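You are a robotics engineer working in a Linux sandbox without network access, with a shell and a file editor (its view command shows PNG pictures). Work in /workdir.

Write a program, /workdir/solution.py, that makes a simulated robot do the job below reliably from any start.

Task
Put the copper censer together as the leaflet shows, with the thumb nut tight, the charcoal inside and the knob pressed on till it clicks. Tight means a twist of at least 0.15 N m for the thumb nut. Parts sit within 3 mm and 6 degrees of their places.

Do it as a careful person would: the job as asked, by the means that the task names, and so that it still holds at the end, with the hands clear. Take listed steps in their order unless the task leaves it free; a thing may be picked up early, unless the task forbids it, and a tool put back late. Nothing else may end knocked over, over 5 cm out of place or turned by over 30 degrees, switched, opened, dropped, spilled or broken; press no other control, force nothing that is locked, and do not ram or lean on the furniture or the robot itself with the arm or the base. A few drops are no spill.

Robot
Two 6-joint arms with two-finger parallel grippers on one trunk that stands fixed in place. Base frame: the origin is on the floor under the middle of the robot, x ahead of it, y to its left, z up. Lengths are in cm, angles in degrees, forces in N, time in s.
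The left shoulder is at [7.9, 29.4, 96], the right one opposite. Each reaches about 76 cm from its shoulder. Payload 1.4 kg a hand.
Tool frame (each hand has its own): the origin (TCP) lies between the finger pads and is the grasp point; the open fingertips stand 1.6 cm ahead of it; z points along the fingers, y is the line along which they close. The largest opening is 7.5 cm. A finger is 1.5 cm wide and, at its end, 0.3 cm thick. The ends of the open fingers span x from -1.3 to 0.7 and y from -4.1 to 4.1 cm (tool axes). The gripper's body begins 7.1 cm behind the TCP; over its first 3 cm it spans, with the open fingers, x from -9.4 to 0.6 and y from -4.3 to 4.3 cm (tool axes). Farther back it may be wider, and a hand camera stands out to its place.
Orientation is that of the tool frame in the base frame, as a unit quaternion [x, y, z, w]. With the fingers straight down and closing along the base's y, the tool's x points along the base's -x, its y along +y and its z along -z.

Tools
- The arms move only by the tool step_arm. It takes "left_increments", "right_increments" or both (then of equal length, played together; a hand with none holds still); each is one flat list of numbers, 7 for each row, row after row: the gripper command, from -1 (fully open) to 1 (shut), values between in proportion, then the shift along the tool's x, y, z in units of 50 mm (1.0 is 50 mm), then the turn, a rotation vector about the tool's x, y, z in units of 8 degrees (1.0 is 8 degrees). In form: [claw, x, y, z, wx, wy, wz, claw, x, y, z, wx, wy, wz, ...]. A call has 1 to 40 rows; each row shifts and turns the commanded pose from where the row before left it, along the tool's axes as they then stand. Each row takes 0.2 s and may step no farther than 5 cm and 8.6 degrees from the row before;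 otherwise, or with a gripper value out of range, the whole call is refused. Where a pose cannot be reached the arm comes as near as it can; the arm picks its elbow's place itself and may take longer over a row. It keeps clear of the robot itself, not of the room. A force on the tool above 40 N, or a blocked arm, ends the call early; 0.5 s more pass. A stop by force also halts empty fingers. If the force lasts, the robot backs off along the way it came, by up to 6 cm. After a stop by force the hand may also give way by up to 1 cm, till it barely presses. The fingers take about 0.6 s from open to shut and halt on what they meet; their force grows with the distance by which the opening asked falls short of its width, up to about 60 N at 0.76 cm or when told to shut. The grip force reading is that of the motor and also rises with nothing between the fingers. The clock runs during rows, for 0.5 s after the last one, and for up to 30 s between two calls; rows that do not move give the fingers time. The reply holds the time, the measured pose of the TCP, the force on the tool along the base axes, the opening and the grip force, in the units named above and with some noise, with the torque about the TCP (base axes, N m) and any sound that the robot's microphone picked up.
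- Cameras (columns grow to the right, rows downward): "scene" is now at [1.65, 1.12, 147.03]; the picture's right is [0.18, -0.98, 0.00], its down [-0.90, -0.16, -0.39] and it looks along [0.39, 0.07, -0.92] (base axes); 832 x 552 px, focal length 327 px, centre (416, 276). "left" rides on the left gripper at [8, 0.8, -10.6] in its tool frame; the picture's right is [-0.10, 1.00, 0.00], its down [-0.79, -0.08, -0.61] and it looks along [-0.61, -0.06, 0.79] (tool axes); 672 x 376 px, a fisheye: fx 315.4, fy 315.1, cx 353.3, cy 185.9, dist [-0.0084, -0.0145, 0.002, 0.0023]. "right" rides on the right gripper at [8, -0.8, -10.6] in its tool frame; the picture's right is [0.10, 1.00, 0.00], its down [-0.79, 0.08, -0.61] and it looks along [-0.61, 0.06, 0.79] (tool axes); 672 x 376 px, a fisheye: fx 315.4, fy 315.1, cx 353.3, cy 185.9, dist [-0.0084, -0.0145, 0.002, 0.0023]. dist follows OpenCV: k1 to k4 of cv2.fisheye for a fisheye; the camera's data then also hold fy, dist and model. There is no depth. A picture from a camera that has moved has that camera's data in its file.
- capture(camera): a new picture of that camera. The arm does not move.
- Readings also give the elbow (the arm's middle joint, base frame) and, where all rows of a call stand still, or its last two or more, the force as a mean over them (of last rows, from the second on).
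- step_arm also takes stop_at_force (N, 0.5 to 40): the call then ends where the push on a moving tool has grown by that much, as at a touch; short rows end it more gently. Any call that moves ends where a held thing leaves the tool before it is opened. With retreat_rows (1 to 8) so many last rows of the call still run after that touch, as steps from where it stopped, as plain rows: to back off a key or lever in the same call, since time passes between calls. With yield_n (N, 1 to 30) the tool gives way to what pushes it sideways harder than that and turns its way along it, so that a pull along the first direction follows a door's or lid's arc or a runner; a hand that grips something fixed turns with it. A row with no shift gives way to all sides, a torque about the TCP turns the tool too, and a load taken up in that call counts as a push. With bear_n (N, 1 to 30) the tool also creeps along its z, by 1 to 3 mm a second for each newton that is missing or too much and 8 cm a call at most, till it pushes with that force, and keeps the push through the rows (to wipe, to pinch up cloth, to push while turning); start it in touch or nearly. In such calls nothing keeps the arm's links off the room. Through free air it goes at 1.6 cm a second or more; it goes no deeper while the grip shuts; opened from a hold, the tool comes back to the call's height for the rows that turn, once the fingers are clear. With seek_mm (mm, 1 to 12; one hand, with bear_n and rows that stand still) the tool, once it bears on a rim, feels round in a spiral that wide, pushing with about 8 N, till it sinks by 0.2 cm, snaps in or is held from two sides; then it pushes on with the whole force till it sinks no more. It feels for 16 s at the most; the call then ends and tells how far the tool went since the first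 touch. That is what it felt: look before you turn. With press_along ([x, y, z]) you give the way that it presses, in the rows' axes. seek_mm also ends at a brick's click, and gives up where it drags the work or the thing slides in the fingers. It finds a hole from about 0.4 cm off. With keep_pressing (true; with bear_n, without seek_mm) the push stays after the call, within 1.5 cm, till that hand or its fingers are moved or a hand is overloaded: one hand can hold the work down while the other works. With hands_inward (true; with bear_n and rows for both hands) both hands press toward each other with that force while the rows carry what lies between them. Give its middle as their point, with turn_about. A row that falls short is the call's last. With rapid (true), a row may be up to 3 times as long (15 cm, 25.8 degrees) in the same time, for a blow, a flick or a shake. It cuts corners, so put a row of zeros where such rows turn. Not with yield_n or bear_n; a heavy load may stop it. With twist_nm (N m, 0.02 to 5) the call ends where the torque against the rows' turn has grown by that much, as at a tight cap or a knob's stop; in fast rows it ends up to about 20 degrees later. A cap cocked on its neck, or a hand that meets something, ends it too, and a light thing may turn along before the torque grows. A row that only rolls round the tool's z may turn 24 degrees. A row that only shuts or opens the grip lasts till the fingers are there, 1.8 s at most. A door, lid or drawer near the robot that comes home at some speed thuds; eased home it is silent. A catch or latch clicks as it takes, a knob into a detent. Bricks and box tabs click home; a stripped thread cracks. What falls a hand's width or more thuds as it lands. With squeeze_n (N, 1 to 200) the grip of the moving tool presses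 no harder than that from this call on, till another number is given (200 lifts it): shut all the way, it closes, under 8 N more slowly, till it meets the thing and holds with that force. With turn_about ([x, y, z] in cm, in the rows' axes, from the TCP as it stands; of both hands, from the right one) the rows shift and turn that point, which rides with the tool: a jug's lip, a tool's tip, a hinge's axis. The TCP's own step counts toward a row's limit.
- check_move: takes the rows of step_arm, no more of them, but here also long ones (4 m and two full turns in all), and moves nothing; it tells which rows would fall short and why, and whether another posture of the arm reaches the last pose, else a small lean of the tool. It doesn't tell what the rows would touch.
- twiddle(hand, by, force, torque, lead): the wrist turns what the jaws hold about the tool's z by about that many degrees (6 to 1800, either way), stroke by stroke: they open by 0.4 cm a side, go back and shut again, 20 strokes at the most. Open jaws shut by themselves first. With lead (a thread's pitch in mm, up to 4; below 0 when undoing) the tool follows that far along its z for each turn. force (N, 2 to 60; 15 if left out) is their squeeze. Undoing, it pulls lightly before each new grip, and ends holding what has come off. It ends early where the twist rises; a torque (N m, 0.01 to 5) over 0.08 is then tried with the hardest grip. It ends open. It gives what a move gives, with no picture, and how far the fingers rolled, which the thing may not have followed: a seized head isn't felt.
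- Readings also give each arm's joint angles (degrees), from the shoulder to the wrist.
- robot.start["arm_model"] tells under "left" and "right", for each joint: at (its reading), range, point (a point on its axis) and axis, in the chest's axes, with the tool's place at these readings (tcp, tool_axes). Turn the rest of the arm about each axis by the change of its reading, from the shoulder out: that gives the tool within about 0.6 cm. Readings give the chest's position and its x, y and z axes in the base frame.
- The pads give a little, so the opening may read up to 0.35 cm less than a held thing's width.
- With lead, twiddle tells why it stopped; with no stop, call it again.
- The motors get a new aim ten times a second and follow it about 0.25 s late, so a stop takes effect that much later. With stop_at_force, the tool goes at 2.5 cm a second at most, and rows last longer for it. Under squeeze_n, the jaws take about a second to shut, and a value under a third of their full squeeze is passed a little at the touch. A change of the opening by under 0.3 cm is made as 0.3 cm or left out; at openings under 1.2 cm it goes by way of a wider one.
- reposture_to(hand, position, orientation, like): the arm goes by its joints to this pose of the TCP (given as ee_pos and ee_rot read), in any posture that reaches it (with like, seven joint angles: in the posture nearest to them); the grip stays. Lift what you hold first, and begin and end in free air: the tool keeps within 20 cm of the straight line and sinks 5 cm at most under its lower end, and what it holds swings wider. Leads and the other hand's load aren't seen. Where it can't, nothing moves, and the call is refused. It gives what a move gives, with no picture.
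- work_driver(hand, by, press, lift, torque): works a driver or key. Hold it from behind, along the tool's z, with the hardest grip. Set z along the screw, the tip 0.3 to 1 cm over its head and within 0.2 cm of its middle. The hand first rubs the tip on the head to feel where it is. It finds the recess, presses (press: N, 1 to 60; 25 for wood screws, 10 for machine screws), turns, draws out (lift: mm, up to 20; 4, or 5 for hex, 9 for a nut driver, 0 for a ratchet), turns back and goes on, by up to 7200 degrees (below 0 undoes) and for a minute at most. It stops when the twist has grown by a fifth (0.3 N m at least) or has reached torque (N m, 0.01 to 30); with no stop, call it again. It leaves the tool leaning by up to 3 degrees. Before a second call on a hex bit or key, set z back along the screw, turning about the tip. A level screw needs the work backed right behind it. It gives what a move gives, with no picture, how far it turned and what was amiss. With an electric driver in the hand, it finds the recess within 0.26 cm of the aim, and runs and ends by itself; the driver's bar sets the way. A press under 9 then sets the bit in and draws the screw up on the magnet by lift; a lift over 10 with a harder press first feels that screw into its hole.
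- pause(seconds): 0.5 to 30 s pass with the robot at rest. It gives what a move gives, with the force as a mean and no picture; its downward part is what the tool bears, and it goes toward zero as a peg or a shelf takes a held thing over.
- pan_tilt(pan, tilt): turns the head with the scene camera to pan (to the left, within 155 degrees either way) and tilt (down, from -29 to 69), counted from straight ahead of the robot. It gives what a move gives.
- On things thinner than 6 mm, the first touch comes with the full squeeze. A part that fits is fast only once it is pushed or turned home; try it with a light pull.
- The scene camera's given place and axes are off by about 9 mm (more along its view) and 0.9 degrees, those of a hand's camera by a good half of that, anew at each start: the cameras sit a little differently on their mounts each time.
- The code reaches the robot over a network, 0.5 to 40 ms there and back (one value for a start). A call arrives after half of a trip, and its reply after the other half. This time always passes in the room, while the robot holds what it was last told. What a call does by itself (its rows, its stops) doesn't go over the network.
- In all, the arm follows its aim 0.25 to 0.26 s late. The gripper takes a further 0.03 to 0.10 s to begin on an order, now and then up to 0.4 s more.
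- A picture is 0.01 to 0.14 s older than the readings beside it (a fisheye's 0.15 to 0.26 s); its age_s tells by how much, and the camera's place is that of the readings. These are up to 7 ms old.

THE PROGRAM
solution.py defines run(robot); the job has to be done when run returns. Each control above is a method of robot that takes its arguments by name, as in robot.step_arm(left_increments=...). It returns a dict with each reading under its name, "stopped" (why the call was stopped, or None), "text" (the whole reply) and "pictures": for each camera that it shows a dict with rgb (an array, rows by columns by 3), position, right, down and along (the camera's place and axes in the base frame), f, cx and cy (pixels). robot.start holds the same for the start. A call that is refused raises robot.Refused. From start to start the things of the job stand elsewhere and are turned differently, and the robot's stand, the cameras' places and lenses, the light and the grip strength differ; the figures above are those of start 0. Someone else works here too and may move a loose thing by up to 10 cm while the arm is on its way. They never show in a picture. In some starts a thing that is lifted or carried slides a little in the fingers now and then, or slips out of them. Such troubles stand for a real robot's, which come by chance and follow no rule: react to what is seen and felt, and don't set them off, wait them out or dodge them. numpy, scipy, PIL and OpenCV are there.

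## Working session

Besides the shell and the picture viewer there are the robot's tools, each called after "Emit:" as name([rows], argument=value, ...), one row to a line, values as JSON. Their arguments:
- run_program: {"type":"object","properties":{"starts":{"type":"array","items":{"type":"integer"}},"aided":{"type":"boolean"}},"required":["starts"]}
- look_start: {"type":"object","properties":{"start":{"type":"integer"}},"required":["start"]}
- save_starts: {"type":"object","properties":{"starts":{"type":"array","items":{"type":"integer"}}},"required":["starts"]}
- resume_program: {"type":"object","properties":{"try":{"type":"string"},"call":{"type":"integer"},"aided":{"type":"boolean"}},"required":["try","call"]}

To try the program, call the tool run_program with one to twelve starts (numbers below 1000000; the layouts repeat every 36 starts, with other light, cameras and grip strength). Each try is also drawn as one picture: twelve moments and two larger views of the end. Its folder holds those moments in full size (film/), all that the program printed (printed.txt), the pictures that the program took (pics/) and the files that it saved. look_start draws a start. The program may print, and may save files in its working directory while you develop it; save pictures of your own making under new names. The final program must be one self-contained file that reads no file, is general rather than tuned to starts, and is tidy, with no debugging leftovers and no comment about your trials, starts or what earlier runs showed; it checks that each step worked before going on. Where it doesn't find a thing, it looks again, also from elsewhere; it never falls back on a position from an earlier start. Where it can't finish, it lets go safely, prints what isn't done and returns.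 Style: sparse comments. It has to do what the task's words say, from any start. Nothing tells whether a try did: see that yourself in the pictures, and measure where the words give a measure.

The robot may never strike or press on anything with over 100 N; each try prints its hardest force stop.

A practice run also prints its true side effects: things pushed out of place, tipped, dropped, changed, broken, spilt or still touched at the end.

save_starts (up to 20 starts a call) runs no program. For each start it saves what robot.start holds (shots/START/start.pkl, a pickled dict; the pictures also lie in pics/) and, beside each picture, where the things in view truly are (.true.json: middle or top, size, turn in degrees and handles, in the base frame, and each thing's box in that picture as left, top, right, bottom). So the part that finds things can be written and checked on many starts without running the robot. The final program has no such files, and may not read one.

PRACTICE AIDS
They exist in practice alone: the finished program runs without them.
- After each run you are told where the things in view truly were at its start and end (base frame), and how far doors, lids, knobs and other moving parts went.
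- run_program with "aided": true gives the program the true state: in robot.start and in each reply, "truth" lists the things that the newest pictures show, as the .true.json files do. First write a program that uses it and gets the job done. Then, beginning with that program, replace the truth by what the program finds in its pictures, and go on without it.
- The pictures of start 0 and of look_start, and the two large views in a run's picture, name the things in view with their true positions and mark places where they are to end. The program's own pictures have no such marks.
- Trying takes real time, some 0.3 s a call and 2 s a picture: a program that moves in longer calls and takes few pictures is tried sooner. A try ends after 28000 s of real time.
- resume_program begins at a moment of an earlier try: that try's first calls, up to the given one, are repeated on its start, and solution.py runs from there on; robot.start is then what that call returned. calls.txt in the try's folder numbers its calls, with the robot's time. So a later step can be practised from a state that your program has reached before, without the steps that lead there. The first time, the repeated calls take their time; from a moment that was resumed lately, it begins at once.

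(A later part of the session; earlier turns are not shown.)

```bash
cd /workdir && cat dev/bench.py dev/sight.py dev/seats.py dev/shapes.py
```

```text
class Part(Body):
    def __init__(self, name, at, fitted=False, spare=0.0):
        super().__init__(SHAPES[name], at)
        self.name, self.fitted, self.spare = name, fitted or name == 'foot', spare
        self.doubt, self.lost = 2.0, False


class Bench:
    """What is known of the parts, and the ways of looking at them."""

    def __init__(self, robot):
        self.link = Link(robot)
        self.arms = self.link.arms
        self.parts = {name: Part(name, TABLE * UP) for name in BY_SIZE}
        for part in self.parts.values():
            part.lost = True
        self.scene_shift, self.bounds, self.site, self.twists = np.zeros(3), None, None, []

    def standing(self):
        return [self.parts[name] for name in SEATS if not self.parts[name].lost]

    def others(self, part):
        return [other for other in self.standing() if other is not part]

    def groups(self):
        """The censer as far as it is built, then each loose part."""
        stack = [part for part in self.standing() if part.fitted]
        return [stack] * bool(stack) + [[part] for part in self.standing() if not part.fitted]

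    def scene(self, tilt=57):
        self.link.call('pan_tilt', pan=0, tilt=tilt)
        cam = Camera(self.link.call('capture', camera='scene')['pictures']['scene'])
        cam.at = cam.at + self.scene_shift
        cam.grey = table_colour(cam)
        cam.looks, cam.hidden = materials(cam, cam.grey), np.zeros(cam.rgb.shape[:2], np.float32)
        return cam

    def picture(self, arm):
        """A picture of the hand's camera, with the tool's pose."""
        arm.rest()
        cam = Camera(self.link.call('capture', camera=arm.name)['pictures'][arm.name])
        p, R, axes, _ = arm.chain(arm.q)
        if arm.mount is None:
            offset, contrast = find_mount(cam, p, R, arm.width)
            if contrast < 0.25:
                raise Trouble(f'the {arm.name} camera does not show its fingers')
            arm.mount = ((cam.at - p) @ R, R.T @ cam.R, offset)
        place, facing, offset = arm.mount
        R = cam.R @ facing.T
        p, R = cam.at - R @ place + arm.shift, turn(arm.twist @ axes[3:]) @ R
        cam.at, cam.R = p + R @ (place + offset), R @ facing
        if arm.grey is None:
            arm.grey = table_colour(cam)
        cam.looks, cam.hidden = materials(cam, arm.grey), finger_mask(cam, p, R, arm.width)
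        return cam, p, R

    def look(self, arm, wanted=None):
        """Fit the hand's true pose, the held part and the places of the parts in view; gives the parts seen."""
        cam, p, R = self.picture(arm)
        gone = np.linalg.norm(arm.p - arm.seen_from)
        arm.doubt = arm.doubt + np.diag(np.r_[[0.05 + 0.008 * gone] * 3, [np.radians(0.3 + 0.025 * gone)] * 3] ** 2)
        arm.seen_from = arm.p
        if arm.load:
            self.check_hold(arm, cam, p, R)
        held = [arm.hold.moved(R, p)] if arm.load else []
        found = []
        for group in self.groups():
            middle = np.mean([part.middle() for part in group], 0)
            far = np.linalg.norm(middle - cam.at)
            if far < 48 and unit(middle - cam.at) @ cam.R[:, 2] > 0.45:
                blur = np.sqrt(group[0].doubt ** 2 + arm.doubt[0, 0] + arm.doubt[3, 3] * far ** 2)
                reach = np.clip(2.5 * blur, 2.5 if wanted in group else 1.0, 4.5)
                others = [part for part in self.standing() if part not in group] + held
                score, shift = search(cam, group, reach, others, (0.95, 1.0, 1.05) if blur > 0.8 else (1.0,))
                dbg('   search', group[-1].name, score and round(score, 2), shift, round(reach, 1))
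                if score and score > (0.5 if group[0].shape.solid else 0.35):
                    found.append((group, middle, shift))
        seen = self.fit_view(arm, cam, p, found, held)
        arm.view = cam
        dbg_look(self, arm, cam, seen)
        return seen

    def fit_view(self, arm, cam, p, found, held):
        """Least squares for the hand's pose (six numbers) and each found group's place on the table (two each)."""
        n = 6 + 2 * len(found)
        prior = np.diag(np.r_[np.zeros(6), np.repeat([group[0].doubt ** -2 for group, _, _ in found], 2)])
        prior[:6, :6] = np.linalg.inv(arm.doubt)

        def rows(i, X, G):
            J = np.zeros((len(G), n))
            J[:, :6], J[:, 6 + 2 * i:8 + 2 * i] = -np.c_[G, np.cross(X - p, G)], G[:, :2]
            return J

        H, g = prior.copy(), np.zeros(n)
        for i, (_, middle, shift) in enumerate(found):
            G = Body(None, middle, middle + shift - cam.at).axes().T * [[1], [1], [0.08]]
            G *= cam.f[0] / np.linalg.norm(middle - cam.at) / 1.5
            J = rows(i, middle, G)
            H, g = H + J.T @ J, g + J.T @ G @ shift
        x, at, R, shares = np.linalg.solve(H, g), cam.at, cam.R, []
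        for reach in (6, 4, 3, 2, 2, 0):
            cam.at, cam.R = p + x[:3] + turn(x[3:6]) @ (at - p), turn(x[3:6]) @ R
            if not reach:
                break
            bodies = {part: Body(part.shape, part.at, part.up) for part in self.standing()}
            for i, (group, _, _) in enumerate(found):
                for part in group:
                    bodies[part].at[:2] += x[6 + 2 * i:8 + 2 * i]
            front = [body.moved(turn(x[3:6]), p + x[:3] - turn(x[3:6]) @ p) for body in held]
            H, g, shares = prior.copy(), -prior @ x, []
            for i, (group, _, _) in enumerate(found):
                fits = []
                for part in group:
                    others = [body for other, body in bodies.items() if other is not part] + front
                    X, G, offset, weight, share = evidence(cam, bodies[part], others, reach)
                    J = rows(i, X, G)
                    H, g = H + J.T @ (J * weight[:, None]), g + J.T @ (weight * offset)
                    fits.append((share, len(X) + 1e-6))
                shares.append(np.average(*np.array(fits).T[:1], weights=np.array(fits)[:, 1]))
            x = x + np.linalg.solve(H, g)
        dbg('   fit', x[:3], np.degrees(x[3:6]), ' '.join(f'{f[0][-1].name}:{s:.2f}' for f, s in zip(found, shares)))
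        if min(shares, default=1) < 0.3:
            cam.at, cam.R = at, R
            return self.fit_view(arm, cam, p, [f for f, s in zip(found, shares) if s > min(shares)], held)
        arm.correct(x[:3], x[3:6])
        arm.doubt = np.linalg.inv(H)[:6, :6]
        for i, (group, _, _) in enumerate(found):
            for part in group:
                part.at[:2] += x[6 + 2 * i:8 + 2 * i]
                part.doubt = 0.5
        return [part for group, _, _ in found for part in group]

    def check_hold(self, arm, cam, p, R):
        """Follow the held part in the fingers."""
        body, others = arm.hold.moved(R, p), self.standing()
        fitted, share = fit_body(cam, body, others, 0.1, 1.5)
        dbg('   hold', round(share, 2), (fitted.at - body.at) @ R, np.degrees(fitted.up - body.up) @ R)
        if share < 0.75:
            pad, (across, closing, _) = p + R @ PAD, R.T
            starts = [body.moved(np.eye(3), search(cam, [body], 1.5, others, (0.95, 1.0, 1.05))[1])]
            starts += [body.moved(Q, pad - Q @ pad) for Q in map(turn, 0.15 * np.array([across, -across, closing, -closing]))]
            slid, better = max((fit_body(cam, start, others, 0.6, 8, (10, 7, 5, 3, 2, 2)) for start in starts), key=lambda fit: fit[1])
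            dbg('   hold again', round(better, 2), (slid.at - body.at) @ R, np.degrees(slid.up - body.up) @ R)
            if better > max(share + 0.15, 0.4):
                fitted, share = slid, better
        if share >= 0.3:
            arm.hold = fitted.moved(R.T, -R.T @ p)


def ramp(x, a, b):
    return np.clip((x - a) / (b - a), 0, 1)


def table_colour(cam):
    """The grey of the table's middle, which the other colours are measured against."""
    grid = np.stack(np.meshgrid(np.arange(43, 55, 0.5), np.arange(-20, 20, 0.5), [TABLE]), -1).reshape(1, -1, 3)
    uv = cam.project(grid)
    px = sample(cv2.blur(cam.rgb, (3, 3)), uv)[cam.sees(uv)]
    px = px[px.mean(1) > 0.6 * np.percentile(px.mean(1), 75)]
    tint = np.log((px[:, 0] + px[:, 1] + 8) / (px[:, 2] + 4))
    return np.median(px[tint <= np.percentile(tint, 50)], 0)


def materials(cam, grey):
    """For each material, a map of how much each pixel looks like it."""
    c = np.log((cv2.GaussianBlur(cam.rgb, (0, 0), 0.7) + 4) / (grey + 4)).astype(np.float32)
    u, v, light = c[..., 0] - c[..., 1], c[..., 1] - c[..., 2], c[..., 1]
    yellow = ramp(v - 1.3 * u, 0.12, 0.32)
    red = ramp(u, 0.14, 0.22) * (1 - yellow)
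    shiny = u + 0.25 * light
    smooth = cv2.GaussianBlur(np.dstack([u, v]), (0, 0), 1.0)
    return {'green': ramp(u, -0.035, -0.075) * ramp(v, 0.03, 0.09) * ramp(light, -1.1, -0.8),
            'brass': yellow * ramp(u, 0.0, 0.08),
            'copper': red * ramp(shiny, 0.12, 0.24),
            'wood': red * ramp(shiny, 0.36, 0.22) * ramp(light, -0.25, -0.5),
            'black': ramp(light, -0.65, -0.9) * ramp(u, 0.2, 0.1),
            'light': light,
            'table': ramp(np.abs(smooth[..., 0]), 0.09, 0.05) * ramp(np.abs(smooth[..., 1]), 0.08, 0.05)
            * ramp(light, -0.8, -0.6) * ramp(light, 0.3, 0.2)}


def stuff_along(cam, stuff, pixels):
    out = np.zeros(pixels.shape[:2], np.float32)
    for material in set(stuff):
        out[stuff == material] = sample(cam.looks[material], pixels[stuff == material])
    return out


def stuff_across(cam, stuff, inner, outer):
    """How much both sides of an edge look like its material; a shadow is lighter than a black part beside it."""
    lighter = sample(cam.looks['light'], outer) - sample(cam.looks['light'], inner)
    alike = np.where((stuff == 'black')[:, None], ramp(lighter, 0.4, 0.15), 1)
    return stuff_along(cam, stuff, inner), stuff_along(cam, stuff, outer) * alike


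def search(cam, bodies, reach, others=(), scales=(1.0,)):
    """Slide the bodies' outline over the picture, up to `reach` cm; gives the best score and the shift in space."""
    uv, normal, stuff, core = [], [], [], []
    for body in bodies:
        _, at, out, material, crease = body.outline(cam, [b for b in [*bodies, *others] if b is not body])
        uv, normal, stuff = [*uv, *at[~crease]], [*normal, *out[~crease]], [*stuff, *material[~crease]]
        core += list((at[~crease] + cam.project(body.middle())) / 2)
    if len(uv) < 12:
        return None, np.zeros(3)
    uv, normal, stuff, core = (np.array(v)[::1 + len(uv) // 90] for v in (uv, normal, stuff, core))
    middle = np.mean([body.middle() for body in bodies], 0)
    far, centre = np.linalg.norm(middle - cam.at), cam.project(middle)
    pixel = far / cam.f[0]
    band = np.clip(0.14 * max(body.shape.radius for body in bodies) / pixel, 1.5, 4)
    n = min(int(reach / pixel / (0.6 * band)) + 1, 60)
    steps = np.arange(-n, n + 1) * 0.6 * band
    shifts = np.stack(np.meshgrid(steps, steps), -1).reshape(1, -1, 2)
    best = (-1.0, None, None)
    for scale in scales:
        at, deep = (centre + (p - centre) * scale for p in (uv, core))
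        inner, outer = stuff_across(cam, stuff, *((at + side * band * normal)[:, None] + shifts for side in (-1, 1)))
        within = stuff_along(cam, stuff, deep[:, None] + shifts)
        shown = 1 - sample(cam.hidden, at[:, None] + shifts)
        share = 0.25 * (len(bodies) == 1 and bodies[0].shape.solid)
        score = (shown * ((1 - share) * inner + share * within - outer)).sum(0)
        score /= np.maximum(shown.sum(0), 0.45 * len(at))
        if score.max() > best[0]:
            best = (float(score.max()), shifts[0, score.argmax()], scale)
    score, shift, scale = best
    return score, cam.at + cam.rays(centre + shift) * far / scale - middle


def match(cam, body, others, reach):
    """Look across the outline for the picture's edges; gives the points, normals, offsets in pixels and weights."""
    X, uv, normal, stuff, crease = body.outline(cam, others)
    keep = sample(cam.hidden, uv[None])[0] < 0.5 if len(X) else slice(None)
    X, uv, normal, stuff, crease = X[keep], uv[keep], normal[keep], stuff[keep], crease[keep]
    if not len(X):
        return X, normal, np.zeros(0), np.zeros(0), crease
    s = np.arange(-reach - 3, reach + 3.1, 0.5)
    line = uv[:, None] + s[:, None] * normal[:, None]
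    beside = normal[:, None, ::-1] * [1, -1]
    colour = sum(sample(cam.rgb, line + k * beside) for k in (-1, 0, 1)) / 3
    change = colour[:, 8:-4] - colour[:, 4:-8]
    slope = np.linalg.norm(colour[:, 2:] - colour[:, :-2], axis=2)
    slope = cv2.GaussianBlur(slope, (5, 1), 1.0)
    inside, outside = stuff_across(cam, stuff, line[:, 1:-11], line[:, 11:-1])
    fits = np.where(crease[:, None], inside * ramp(-change.sum(2) / (colour[:, 4:-8].sum(2) + 20), 0.03, 0.3),
                    np.clip(inside - outside, 0, 1))
    mid = slope[:, 5:-5]
    peak = (mid >= slope[:, 4:-6]) & (mid > slope[:, 6:-4])
    merit = peak * fits * np.sqrt(mid) * np.exp(-0.5 * (s[6:-6] / reach) ** 2)
    rows, k = np.arange(len(X)), merit.argmax(1)
    a, b, c = (slope[rows, k + 5 + i] for i in (-1, 0, 1))
    offset = s[k + 6] + 0.25 * (a - c) / np.minimum(a - 2 * b + c, -1e-6)
    weight = (merit[rows, k] > 0) * ramp(fits[rows, k], 0.15, 0.6) * ramp(b, 2, 9)
    return X, normal, np.where(weight > 0, offset, 0), weight, crease


def pull(cam, X, normal):
    """How many pixels each edge point moves along its normal for each cm that it moves in space."""
    uv = cam.project(X)
    return np.stack([((cam.project(X + 1e-3 * e) - uv) * normal).sum(1) * 1e3 for e in np.eye(3)], 1)


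def evidence(cam, body, others, reach):
    """The edges found for a body: points, pulls, offsets, weights for a fit, and the share that fits."""
    X, normal, offset, weight, crease = match(cam, body, others, reach)
    share = ((weight > 0.05) & (np.abs(offset) < 1.0))[~crease].sum() / max((~crease).sum(), 15)
    weight = weight / (1 + (offset / (0.25 * reach)) ** 2) ** 2
    return X, pull(cam, X, normal), offset, weight / 0.4 ** 2 / (1 + weight.sum() / 50), share


def fit_body(cam, body, others, loose, tilt, reaches=(6, 4, 3, 2, 2)):
    """Fit a body's place and axis to the picture, within about `loose` cm and `tilt` degrees of where it is."""
    prior = np.diag(1 / np.r_[np.ones(3) * loose, np.ones(3) * np.radians(tilt)] ** 2)
    middle, x = body.middle(), np.zeros(6)
    for reach in (*reaches, 0):
        fitted = body.moved(turn(x[3:]), middle + x[:3] - turn(x[3:]) @ middle)
        if reach:
            X, G, offset, weight, share = evidence(cam, fitted, others, reach)
            J = np.c_[G, np.cross(X - middle - x[:3], G)]
            x += np.linalg.solve(J.T @ (J * weight[:, None]) + prior, J.T @ (weight * offset) - prior @ x)
    return fitted, share


def find_mark(cam, part):
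    """The level shift at which the picture best shows a black part's round mark, and how clearly."""
    height, radius, sign = MARKS[part.name]
    steps = np.arange(-22, 23) * 0.02
    shifts = np.stack(np.meshgrid(steps, steps, [0]), -1).reshape(-1, 1, 3)
    blue = np.log(cv2.GaussianBlur(cam.rgb[..., 2], (0, 0), 0.7) + 4)
    circles = [cam.project(part.point(height) + shifts + ring(48) @ part.axes().T * (radius + band)) for band in (-0.09, 0.09)]
    shown = 1 - sample(cam.hidden, circles[1])
    contrast = (shown * np.tanh(4 * sign * (sample(blue, circles[0]) - sample(blue, circles[1])))).sum(1)
    contrast /= np.maximum(shown.sum(1), 24)
    return shifts[contrast.argmax(), 0], contrast.max()
SEATS = {'foot': 0.0, 'stem': 2.4, 'dish': 6.4, 'bowl': 6.67, 'nut': 8.45, 'pan': 8.45, 'disc': 11.22, 'lid': 11.07,
         'knob': 16.68}
ROD = 9.29
MARKS = {'pan': (2.66, 0.18, -1), 'disc': (1.11, 1.6, 1)}
NAMES = {'foot': 'foot', 'stem': 'stem', 'dish': 'ash dish', 'bowl': 'bowl', 'nut': 'thumb nut', 'pan': 'fire pan',
         'disc': 'charcoal', 'lid': 'lid', 'knob': 'knob'}
PITCH, STROKE, TURNING_WIDTH, TIGHT = 0.1, 104, 4.0, 0.15
BY_SIZE = ('foot', 'lid', 'bowl', 'dish', 'pan', 'stem', 'disc', 'nut', 'knob')
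THREADED = ('stem', 'dish', 'bowl')


SHAPES = {
    'foot': Shape(('green', [0, 0, 5.29, 0, 5.59, 0.31, 5.59, 1.56, 4.89, 2.24, 3.6, 2.4, 0.29, 2.4]), ('brass', [0.29, 2.4,
                  0.29, 9.11, 0.19, 9.29, 0, 9.29]), solid=False),
    'stem': Shape(('wood', [0.36, 0, 1.39, 0, 1.39, 0.84, 0.98, 1.28, 1.27, 1.87, 1.27, 2.08, 0.98, 2.65, 1.4, 3.12,
                  1.4, 3.97, 0.36, 3.97, 0.36, 0]), creases=[0.36, 3.97]),
    'dish': Shape(('brass', [1, 0, 2.76, 0, 2.8, 1.18, 2.63, 1.18, 2.59, 0.22, 0.31, 0.22, 0.31, 0, 1, 0])),
    'bowl': Shape(('copper', [0.28, 0, 1.6, 0, 1.6, 0.4, 1.1, 0.8, 1.1, 1.2, 2.75, 1.37, 3.81, 2.16, 4.29, 3.02, 4.66,
                  3.94, 4.84, 4.96, 4.5, 4.96, 4.41, 3.94, 4.04, 3.02, 2.8, 1.79, 0.28, 1.79, 0.28, 0]), creases=[4.5,
                  4.96, 0.28, 1.79]),
    'nut': Shape(('brass', [0.29, 0, 0.93, 0, 0.93, 0.49, 1.37, 0.49, 1.37, 1.25, 1.24, 1.38, 0.29, 1.38, 0.29, 0]),
                  creases=[0.29, 1.38]),
    'pan': Shape(('black', [0, 2.57, 2.3, 2.57, 2.3, 0, 2.48, 0, 2.47, 3.27, 2.3, 3.27, 2.3, 2.77, 0, 2.77])),
    'disc': Shape(('black', [0, 0, 1.55, 0, 1.64, 0.09, 1.64, 1.19, 1.55, 1.28, 0, 1.28])),
    'lid': Shape(('copper', [0, 0, 4.46, 0, 4.46, 0.56, 4.94, 0.56, 4.94, 0.78, 4.65, 0.78, 4.36, 1.9, 3.5, 2.98,
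                  2.65, 3.62, 0.84, 4.1]), ('brass', [0.84, 4.1, 0.84, 5.57, 0.35, 5.57, 0.35, 6.32, 0.23, 6.47, 0,
                  6.47])),
    'knob': Shape(('wood', [0, 0, 1.01, 0, 1.23, 0.37, 1.23, 1.62, 0.56, 2.42, 0, 2.5])),
}
```

```bash
cd /workdir && cat dev/plan.py dev/survey.py dev/fingers.py dev/dbg.py dev/x3.py
```

```text
Grip = namedtuple('Grip', 'height opening squeeze width weight lean most_lean release')
GRIPS = {'foot': Grip(5.2, 3.5, 60, 0.55, 8, 15, 45, 0.6),
         'stem': Grip(3.3, 5.0, 60, 2.7, 0.2, 15, 28, 0.6),
         'dish': Grip(0.9, 7.5, 40, 5.55, 0.5, 15, 28, 0.6),
         'bowl': Grip(4.0, 2.6, 60, 0.45, 1.5, 15, 28, 0.6),
         'nut': Grip(1.1, 4.8, 50, 2.6, 0.5, 10, 18, 0.7),
         'pan': Grip(2.6, 7.2, 20, 4.9, 0.8, 15, 28, 0.35),
         'disc': Grip(1.25, 5.4, 10, 3.2, 0.1, 15, 22, 0.14),
         'lid': Grip(4.9, 4.0, 50, 1.6, 1.5, 15, 28, 0.6),
         'knob': Grip(1.3, 4.6, 60, 2.35, 0.1, 10, 20, 0.6)}
PAD = np.array([0.0, 0.0, 1.0])
RIM, RIM_SLOPE, NUT_REACH = 4.5, 11, 49.5
FINGER_BALLS = np.array([[0.3, 0.15, 1.3, 0.35], [0.2, 0.25, 0.2, 0.5], [-1.0, 0.25, 0.0, 0.45], [0.0, 0.5, -1.5, 0.8],
                         [-2.3, 0.5, -1.5, 0.7], [-0.4, 0.9, -3.5, 1.2], [-4.0, 0.9, -3.5, 1.1], [-0.8, 1.4, -6.0, 1.6],
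                         [-4.0, 1.4, -6.0, 1.6], [-6.5, 1.4, -6.0, 1.5]])
BODY_BALLS = np.array([[x, y, -8.7, 1.7] for x in (-1.0, -4.4, -7.8) for y in (-2.8, 0, 2.8)]
                      + [[8.0, 0, -10.6, 2.6], [4.0, 0, -11.5, 2.0]])


def grasp_pose(name, at, yaw, lean, side):
    """The tool's pose to hold a part that stands at `at`; the bowl is pinched by its rim, on the left or right."""
    R = attitude(yaw, lean, -RIM_SLOPE * side)
    return at + UP * GRIPS[name].height + side * RIM * attitude(yaw, 0)[:, 1] - R @ PAD, R


def least_lean(arm, p):
    """How far the tool has to lean for the arm to reach these points with ease."""
    lean = np.radians(np.arange(0, 61))
    out = np.linalg.norm(p[..., :2] - arm.base, axis=-1)[..., None] + 4.3 * np.cos(lean) - 24.1 * np.sin(lean) - 2
    up = p[..., 2:] + 24.1 * np.cos(lean) + 4.3 * np.sin(lean) - 96
    return (np.hypot(out, up) > 48.6).sum(-1)


def hand_balls(width, hold=None):
    finger = FINGER_BALLS + [0, width / 2, 0, 0]
    balls = [finger, finger * [1, -1, 1, 1], BODY_BALLS]
    if hold is not None:
        for share in (0.5, 1.0):
            balls.append(np.c_[hold.at + ring(12) @ hold.axes().T * hold.shape.radius * share, np.full(12, 0.1)])
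    return np.vstack(balls)


def posts(bodies):
    """Upright cylinders (x, y, radius, top) that enclose the bodies."""
    out = []
    for body in bodies:
        (x, y, z), radius = body.at, body.shape.radius + body.spare
        out += [[x, y, radius, z + body.shape.height]] if body.shape.solid else \
            [[x, y, radius, z + SEATS['stem']], [x, y, 0.3 + body.spare, z + body.shape.height]]
    return np.array(out).reshape(-1, 4)


def room(p, R, balls, bodies, leaflet):
    """The least gap between the hand and the bodies, the leaflet and the robot's shelf, for one or many poses."""
    c = p[..., None, :] + balls[:, :3] @ np.swapaxes(R, -1, -2)
    gaps = [np.where((c[..., 1] > leaflet[1]) & (c[..., 1] < leaflet[2]),
                     0.92 * (leaflet[0] - c[..., 0]) + 0.39 * (c[..., 2] - TABLE), 99),
            np.hypot(np.maximum(c[..., 0] - 16, 0), np.maximum(np.abs(c[..., 2] - 87) - 4, 0))]
    for x, y, radius, top in posts(bodies):
        aside, above = np.hypot(c[..., 0] - x, c[..., 1] - y) - radius, c[..., 2] - top
        gaps.append(np.where((aside > 0) & (above > 0), np.hypot(aside, above), np.maximum(aside, above)))
    return (np.min(gaps, 0) - balls[:, 3]).min(-1)


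Route = namedtuple('Route', 'cost arm lean side yaw end_yaw end')
EXTRA_MOVE, HOPELESS = 25, 1000


class Planner(Bench):
    """Chooses the arm, the grasp and the places on the table."""

    def best_yaw(self, arm, name, at, lean, side, bodies, rise):
        """The cheapest clear heading for holding a part at `at` and up to `rise` above: (cost, yaw), or None."""
        if least_lean(arm, grasp_pose(name, at + UP * rise, arm.heading(at), lean, side)[0]) > lean + 2:
            return None
        options, balls = [], hand_balls(GRIPS[name].opening)
        for twist in (0, 12, -12, 25, -25, 40, -40, 60, -60, 85, -85):
            p, R = grasp_pose(name, at, arm.heading(at) + twist, lean, side)
            gap = room(p + UP * [[0], [5]], R, balls, bodies, self.bounds[2]).min()
            if gap > 0.3:
                options.append((0.3 * abs(twist) + 20 * max(1.5 - gap, 0), twist, p, R))
            if gap > 1.5:
                break
        for cost, twist, p, R in sorted(options, key=lambda option: option[0]):
            q = arm.ik(p, R, spare=2)
            if q is not None and arm.ik(p + UP * rise, R, q, spare=2) is not None:
                return cost, arm.heading(at) + twist
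        return None

    def route(self, part, start, end, bodies):
        """The best way for one hand to take a part from `start` to `end`, on the table or on the censer; or None."""
        grip, best, on_censer = GRIPS[part.name], None, end[2] > TABLE + 1
        most = grip.most_lean if on_censer else 47
        rise = max(ROD - SEATS[part.name], 0) + 1.5 if on_censer else 2.0
        for lean in [*range(grip.lean, most, 4), most]:
            cost = lean + 0.08 * max(lean - 23, 0) ** 2
            for arm in self.arms:
                if part.name == 'nut' and on_censer and np.linalg.norm(end[:2] - arm.base) > NUT_REACH:
                    continue
                for side in (1, -1) if part.name == 'bowl' else (0,):
                    if best and best.cost < cost:
                        return best
                    first = self.best_yaw(arm, part.name, start, lean, side, bodies, 2.0)
                    last = first and self.best_yaw(arm, part.name, end, lean, side,
                                                   [body for body in bodies if not (on_censer and body.fitted)], rise)
                    if last and (not best or cost + first[0] + 2 * last[0] < best.cost):
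                        best = Route(cost + first[0] + 2 * last[0], arm, lean, side, first[1], last[1], end)
        return best

    def spots(self, part, bodies):
        """Places on the table for a part, and their gaps to each of the bodies."""
        front, (low, high), leaflet = self.bounds
        radius = part.shape.radius
        xs, ys = np.arange(max(front + radius + 1.5, 30), 64, 1.0), np.arange(low + radius, high - radius, 1.0)
        spots = np.stack(np.meshgrid(xs, ys, [TABLE]), -1).reshape(-1, 3)
        spots = spots[spots[:, 0] + radius + 3 < leaflet[0]]
        gaps = [np.linalg.norm((spots - body.at)[:, :2], axis=1) - radius - body.shape.radius for body in bodies]
        return spots, np.array(gaps).reshape(len(bodies), len(spots))

    def staging(self, part, site, now, then):
        """A route to a place from where one hand can take the part on to the censer, costed with that; or None."""
        grip, seat, best = GRIPS[part.name], site + UP * SEATS[part.name], None
        spots, gaps = self.spots(part, now + then)
        leans, taking, giving = (np.array([least_lean(arm, at + UP * (grip.height + 4)) for arm in self.arms])
                                 for at in (spots, part.at[None], seat[None]))
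        onward, gap = np.maximum(leans, giving).min(0), gaps.min(0)
        cost = np.maximum(np.maximum(leans, taking).min(0), grip.lean) + np.maximum(onward, grip.lean)
        cost = cost + 4 * np.maximum(6 - gap, 0) + 2 * np.maximum(16 - np.linalg.norm(spots - site, axis=1), 0)
        cost += 0.1 * np.linalg.norm(spots - part.at, axis=1)
        cost[(gap < 1.8) | (onward > grip.most_lean)] = np.inf
        for _ in range(15):
            if cost.min(initial=np.inf) > (best.cost - EXTRA_MOVE - 8 if best else HOPELESS):
                break
            k = cost.argmin()
            last = self.route(part, spots[k], seat, then)
            first = last and self.route(part, part.at, spots[k], now)
            total = first and first.cost + last.cost + 4 * max(6 - gap[k], 0) + EXTRA_MOVE
            if first and (not best or total < best.cost):
                best = first._replace(cost=total)
            cost[np.linalg.norm(spots - spots[k], axis=1) < 3] = np.inf
        return best

    def next_move(self, part, site, bodies):
        """The route straight to the censer, or to a better place first; None if there is neither."""
        direct = self.route(part, part.at, site + UP * SEATS[part.name], bodies)
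        if direct and direct.cost < 75:
            return direct
        return min(filter(None, [direct, self.staging(part, site, bodies, bodies)]), key=lambda r: r.cost, default=None)

    def at_turn(self, part, site):
        """What will stand on the table when it is this part's turn; the censer with room to spare."""
        earlier = list(SEATS)[:list(SEATS).index(part.name)]
        stack = [Part(name, site + UP * SEATS[name], fitted=True, spare=1.2) for name in earlier]
        return stack + [other for other in self.others(part) if other.name not in earlier]

    def clearing_moves(self, site):
        """The moves that bring the foot to the site and leave no part barred by the growing censer, with their cost."""
        foot, cost, moves = self.parts['foot'], 0, []
        before = {part: part.at for part in self.standing()}
        loose = [part for part in self.standing() if not part.fitted]
        barring = [part for part in loose if np.linalg.norm(part.at - site) < foot.shape.radius + part.shape.radius + 1.2]
        for part in barring + [foot] + [part for part in loose if part not in barring]:
            then = self.at_turn(part, site)
            if part is foot:
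                if np.linalg.norm(site - foot.at) < 1:
                    continue
                route = self.route(foot, foot.at, site, self.others(foot))
                cost += EXTRA_MOVE
            else:
                route = part not in barring and self.next_move(part, site, then)
                if route:
                    cost += route.cost
                    continue
                route = self.staging(part, site, self.others(part), then)
            cost += route.cost if route else HOPELESS * (1 + (part is foot or part in barring))
            if route:
                moves.append((part, route))
                part.at = route.end
        for part, at in before.items():
            part.at = at
        return cost, moves

    def choose_site(self):
        """Where to build: the likeliest places are each thought through to the end of the job."""
        foot = self.parts['foot']
        spots, gaps = self.spots(foot, self.others(foot))
        spots, gaps = np.vstack([foot.at, spots]), np.c_[np.full(len(gaps), 9), gaps]
        far = np.array([np.linalg.norm(spots[:, :2] - arm.base, axis=1) for arm in self.arms])
        strain = 4 * np.maximum(36 - far.min(0), 0) + 5 * np.maximum(far.min(0) - 44, 0)
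        strain[far.min(0) > NUT_REACH - 1.5] += HOPELESS
        promise = strain + 2 * np.clip(far.max(0) - 46, 0, 20) + (40 * (gaps < 1.2) + 1.5 * np.clip(4 - gaps, 0, 3)).sum(0)
        promise[0] = strain[0] - 100
        best = (np.inf, foot.at)
        for _ in range(14):
            k = promise.argmin()
            best = min(best, (strain[k] + self.clearing_moves(spots[k])[0], spots[k]), key=lambda b: b[0])
            promise[np.linalg.norm(spots - spots[k], axis=1) < 3] = np.inf
        return best[1]


def on_level(cam, point, z):
    """Where the ray through a point meets the level z."""
    return cam.at + (point - cam.at) * (z - cam.at[2]) / (point[2] - cam.at[2])


def ring(n):
    angle = np.arange(n) * 2 * np.pi / n
    return np.c_[np.cos(angle), np.sin(angle), 0 * angle]


def table_around(cam, body):
    """The share of the ground round a body that looks like the table."""
    rings = np.stack([body.at + ring(24) * (body.shape.radius + gap) for gap in (1.2, 2.2)])
    free = np.isinf(body.hit(cam.at, unit(rings.reshape(-1, 3) - cam.at))[0])
    return float(sample(cam.looks['table'], cam.project(rings)).ravel()[free].mean())


def find_on_table(cam, group, known):
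    """Where the scene picture best shows a group of bodies (the first on the table), apart from known ones."""
    base = group[0]
    best, half = (0.55 if base.shape.solid else 0.4, None), UP * np.mean([b.middle()[2] - TABLE for b in group])
    tile = np.stack(np.meshgrid(np.arange(-4, 4.1, 0.5), np.arange(-4, 4.1, 0.5), [min(half[2], 2.5)]), -1)[:, :, 0]
    for x in np.arange(25, 78, 7.0):
        for y in np.arange(-56, 57, 7.0):
            at = np.array([x, y, TABLE])
            uv = cam.project(at + tile)
            if (sample(cam.looks[base.shape.stuff[0]], uv) * cam.sees(uv)).sum() < 4:
                continue
            for reach, scales in ((4.0, (1.0,)), (0.8, (0.95, 1.05))):
                score, shift = search(cam, [b.moved(np.eye(3), at - base.at) for b in group], reach, scales=scales)
                at = on_level(cam, at + shift + half, TABLE + half[2]) - half
            ray = unit(at + half - cam.at)[None]
            if score and score > best[0] and all(np.isinf(other.hit(cam.at, ray)[0][0]) for other in known):
                score *= ramp(table_around(cam, Body(base.shape, at)), 0.1, 0.45)
                best = max(best, (score, at), key=lambda b: b[0])
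    return best[1]


def find_bounds(cam, parts):
    """The table's front edge (x), the span of y that surely is table, and the leaflet's foot (x, least y, most y)."""
    low = min(part.at[1] - part.shape.radius for part in parts)
    high = max(part.at[1] + part.shape.radius for part in parts)
    xs, ys = np.arange(18, 85, 0.5), np.arange(low - 5, high + 5, 0.5)
    uv = cam.project(np.stack(np.meshgrid(xs, ys, [TABLE], indexing='ij'), -1)[:, :, 0])
    table = sample(cam.looks['table'], uv)[:, np.abs(ys - (low + high) / 2) < 20].mean(1) > 0.8
    front = min([part.at[0] - part.shape.radius for part in parts] + list(xs[table][:1] + 2.0))
    colour = sample(cv2.blur(cam.rgb, (3, 3)), uv) / cam.grey
    paper = (colour.min(2) > 1.05) & (colour[..., 1] > 1.13) & (xs > front + 15)[:, None]
    rows = np.flatnonzero(paper.sum(1) > 40)
    if not len(rows):
        return front, (low, high), (max(part.at[0] + part.shape.radius for part in parts), low, high)
    span = ys[paper[rows[0]:rows[0] + 6].mean(0) > 0.5]
    return front, (low, high), (xs[rows[0]] - 1.0, np.median(span) - 24, np.median(span) + 24)


FINGER = np.array([[0.86, 0.18, 1.3], [0.86, 0.62, -1.3], [0.86, 2.35, -5.6],
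                   [-0.14, 0.0, 1.25], [-2.64, 0.0, -1.3], [-7.04, 0.1, -5.6]])


def finger_corners(side, width):
    """The outer edge on the camera's side, then the inner edge on the far side; from the tip up, in tool axes."""
    return (FINGER + [0, width / 2, 0]) * [1, side, 1]


def find_mount(cam, p, R, width):
    """How far the camera sits from its stated place (tool axes), from the fingers' outline; with the contrast found."""
    points, normals = [], []
    for side in (1, -1):
        v = finger_corners(side, width) @ R.T + p
        middle = cam.project(v[[1, 4]]).mean(0)
        for a, b in ((v[0], v[1]), (v[1], (v[1] + v[2]) / 2), (v[3] * 0.7 + v[4] * 0.3, v[4])):
            line = a + np.linspace(0.05, 0.95, 10)[:, None] * (b - a)
            across = unit(cam.project(b) - cam.project(a))[::-1] * [1, -1]
            points.append(line)
            normals.append(np.tile(across * np.sign(across @ (cam.project(line[5]) - middle)), (10, 1)))
    points, normals = np.vstack(points), np.vstack(normals)
    grey = cv2.GaussianBlur(cam.rgb.mean(2), (0, 0), 0.6)
    best, score = np.zeros(3), 0.0
    for step, n, band in ((0.15, 10, 3.0), (0.05, 7, 1.5), (0.02, 5, 1.0)):
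        k = np.arange(-n, n + 1) * step
        shifts = best + np.stack(np.meshgrid(k, k, k), -1).reshape(-1, 3)
        uv = cam.project(points - (shifts @ R.T)[:, None])
        inner, outer = sample(grey, uv - band * normals), sample(grey, uv + band * normals)
        contrast = ((outer - inner) / (outer + inner + 10)).mean(1)
        best, score = shifts[contrast.argmax()], max(score, contrast.max())
    return best, score


def finger_mask(cam, p, R, width):
    mask = np.zeros(cam.rgb.shape[:2], np.uint8)
    u = np.linspace(0, 1, 8)[:, None]
    for side in (1, -1):
        v = finger_corners(side, width)
        v = np.vstack([v, v[:3] * [1, 0, 1] + [0, side * width / 2, 0]]).reshape(3, 3, 3)
        for a, b in zip(u[:-1], u[1:]):
            for k, stretch in ((0, 1.0), (1, 1.3)):
                piece = np.vstack([v[:, k] + stretch * t * (v[:, k + 1] - v[:, k]) for t in (a, b)])
                cv2.fillConvexPoly(mask, cv2.convexHull(np.int32(cam.project(piece @ R.T + p).round())), 1)
    y = np.linspace(-1, 1, 15) * (width / 2 + 3)
    body = np.r_[np.c_[0.7 + 0 * y, y, -6.2 + 0 * y], np.c_[0.7 + 0 * y, -y, -14 + 0 * y]]
    cv2.fillPoly(mask, [np.int32(cam.project(body @ R.T + p))], 1)
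    return cv2.dilate(mask, cv2.getStructuringElement(cv2.MORPH_ELLIPSE, (7, 7))).astype(np.float32)

import pickle, time
np.set_printoptions(precision=2, suppress=True, linewidth=200)
LOG = []
TRUTH = {}
_call = Link.call
def _logged(self, control, **k):
    r = _call(self, control, **k)
    LOG.append(dict(n=len(LOG)+1, control=control, args=k, reply={a: b for a, b in r.items() if a != 'pictures'},
                    arms={a.name: dict(q=a.q.copy(), aim=a.aim.copy(), p=a.p.copy(), R=a.R.copy(), w=a.width, sag=a.sag.copy()) for a in self.arms}))
    extra = {a: b for a, b in r.items() if a not in self.robot.start and a not in ('taken', 'truth', 'pictures', 'text', 'stopped') and 'allow a turn' not in a and 'mean force' not in a and a != 'stops so far' and not a.startswith('stopped in')}
    if r.get('stopped') or extra: dbg('  !', control, r.get('stopped'), extra)
    if r.get('truth'):
        TRUTH.clear(); TRUTH.update(truth(r))
    return r
Link.call = _logged
def savelog(): pickle.dump(LOG, open('log.pkl', 'wb'))
def truth(r): return {t['name'].split()[-1]: t for t in r['truth']}
_F = open('dbg.txt', 'w')
def dbg(*a): print(len(LOG), *a, file=_F, flush=True)
def true_at(n): t = TRUTH[n]; return np.r_[t['centre'][:2], t['foot_top_z'][0]]
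def dbg_look(bench, arm, cam, seen):
    bodies = list(seen) + ([arm.held()] if arm.load else [])
    LOG[-1]['look'] = dict(at=cam.at, R=cam.R, grey=arm.grey, p=arm.p, Rt=arm.R, w=arm.width, load=arm.load and arm.load.name,
        bodies={q.name: (q.at.copy(), q.up.copy()) for q in bench.standing()}, held=arm.load and (arm.held().at, arm.held().up), seen=[q.name for q in seen])
    msg = ''
    if arm.load and arm.load.name in TRUTH:
        n = arm.load.name; b = arm.held(); t = TRUTH[n]
        e = b.point(b.shape.height/2) - t['centre']
        msg = f"held {n} at {b.at} up {np.degrees(b.up[:2])} tilt {np.degrees(np.arccos(min(b.up[2],1))):.1f}/{t['tilt']} err {e}"
        if n != 'foot' and 'foot' in TRUTH: msg += f" rel-foot est {b.at[:2]-bench.parts['foot'].at[:2]} err {e[:2]-(bench.parts['foot'].at-true_at('foot'))[:2]}"
    dbg('LOOK', arm.name, 'p', arm.p, 'shift', arm.shift, 'twist', np.degrees(arm.twist), ' '.join(f"{q.name}{(q.at-true_at(q.name))[:2]}" if q.name in TRUTH else q.name for q in seen), msg)
    im = (255*(cam.rgb/255)**.75).astype(np.uint8); im = cv2.resize(im, None, fx=2, fy=2, interpolation=cv2.INTER_CUBIC)
    allb = bench.standing() + bodies[len(seen):]
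    for b in allb:
        if unit(b.at-cam.at) @ cam.R[:, 2] < .4: continue
        col = (255, 0, 255) if b not in bench.standing() else (0, 255, 255) if b in seen else (255, 0, 0)
        for u in b.outline(cam, [o for o in allb if o is not b], 4)[1]:
            cv2.circle(im, tuple(int(v*16) for v in u*2+.5), 14, col, -1, cv2.LINE_AA, 4)
    cv2.imwrite(f'look{len(LOG):03d}.jpg', im[::-1, ::-1, ::-1], [cv2.IMWRITE_JPEG_QUALITY, 88])
def checkpoint(B):
    d = dict(B={k: v for k, v in B.__dict__.items() if k not in ('link', 'arms', 'parts')},
             parts={n: {k: v for k, v in p.__dict__.items() if k != 'shape'} for n, p in B.parts.items()},
             arms=[{k: (v.name if k == 'load' and v else (v.at, v.up) if k == 'hold' and v else v) for k, v in a.__dict__.items() if k not in ('link', 'view')} for a in B.arms])
    pickle.dump(d, open(f'ckpt{len(LOG):03d}.pkl', 'wb')); dbg('CHECKPOINT')
def restore(robot):
    import base64
    d = pickle.loads(base64.b64decode(CKPT)); B = Builder.__new__(Builder); B.__dict__.update(d['B'])
    L = B.link = Link.__new__(Link); L.robot, L.state, L.heard = robot, robot.start, ''
    B.parts = {}
    for n, v in d['parts'].items(): B.parts[n] = Part(n, v['at']); B.parts[n].__dict__.update(v)
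    B.arms = L.arms = []
    for v in d['arms']:
        a = Arm.__new__(Arm); a.__dict__.update(v); a.link = L; B.arms.append(a)
        if a.load: a.load = B.parts[a.load]; a.hold = Body(a.load.shape, *a.hold)
    LOG.extend([{}]*CKPT_N)
    return B
def tell(n, base):
    if n not in TRUTH or base not in TRUTH: return ''
    t, b = TRUTH[n], TRUTH[base]
    return f"TRUE {n} off {np.subtract(t['centre'][:2], b['centre'][:2]).round(2)} z {t['centre'][2] - SHAPES[n].height / 2 - TABLE - SEATS[n]:.2f} tilt {t['tilt']} rel {(t['yaw'] - b['yaw']) % 360:.0f} base yaw {b['yaw']:.0f}"

def run(robot):
    B = Builder(robot); t0 = time.time()
    try:
        for what, *step in B.steps():
            dbg('STEP', what, round(time.time() - t0), round(time.process_time()))
            B.persist(*step)
        for arm in B.arms: B.park(arm)
        B.scene(); dbg('DONE', round(time.time() - t0), round(time.process_time()))
    except Trouble as e: print('TROUBLE', what, e); dbg('TROUBLE', e)
    finally: savelog()
```

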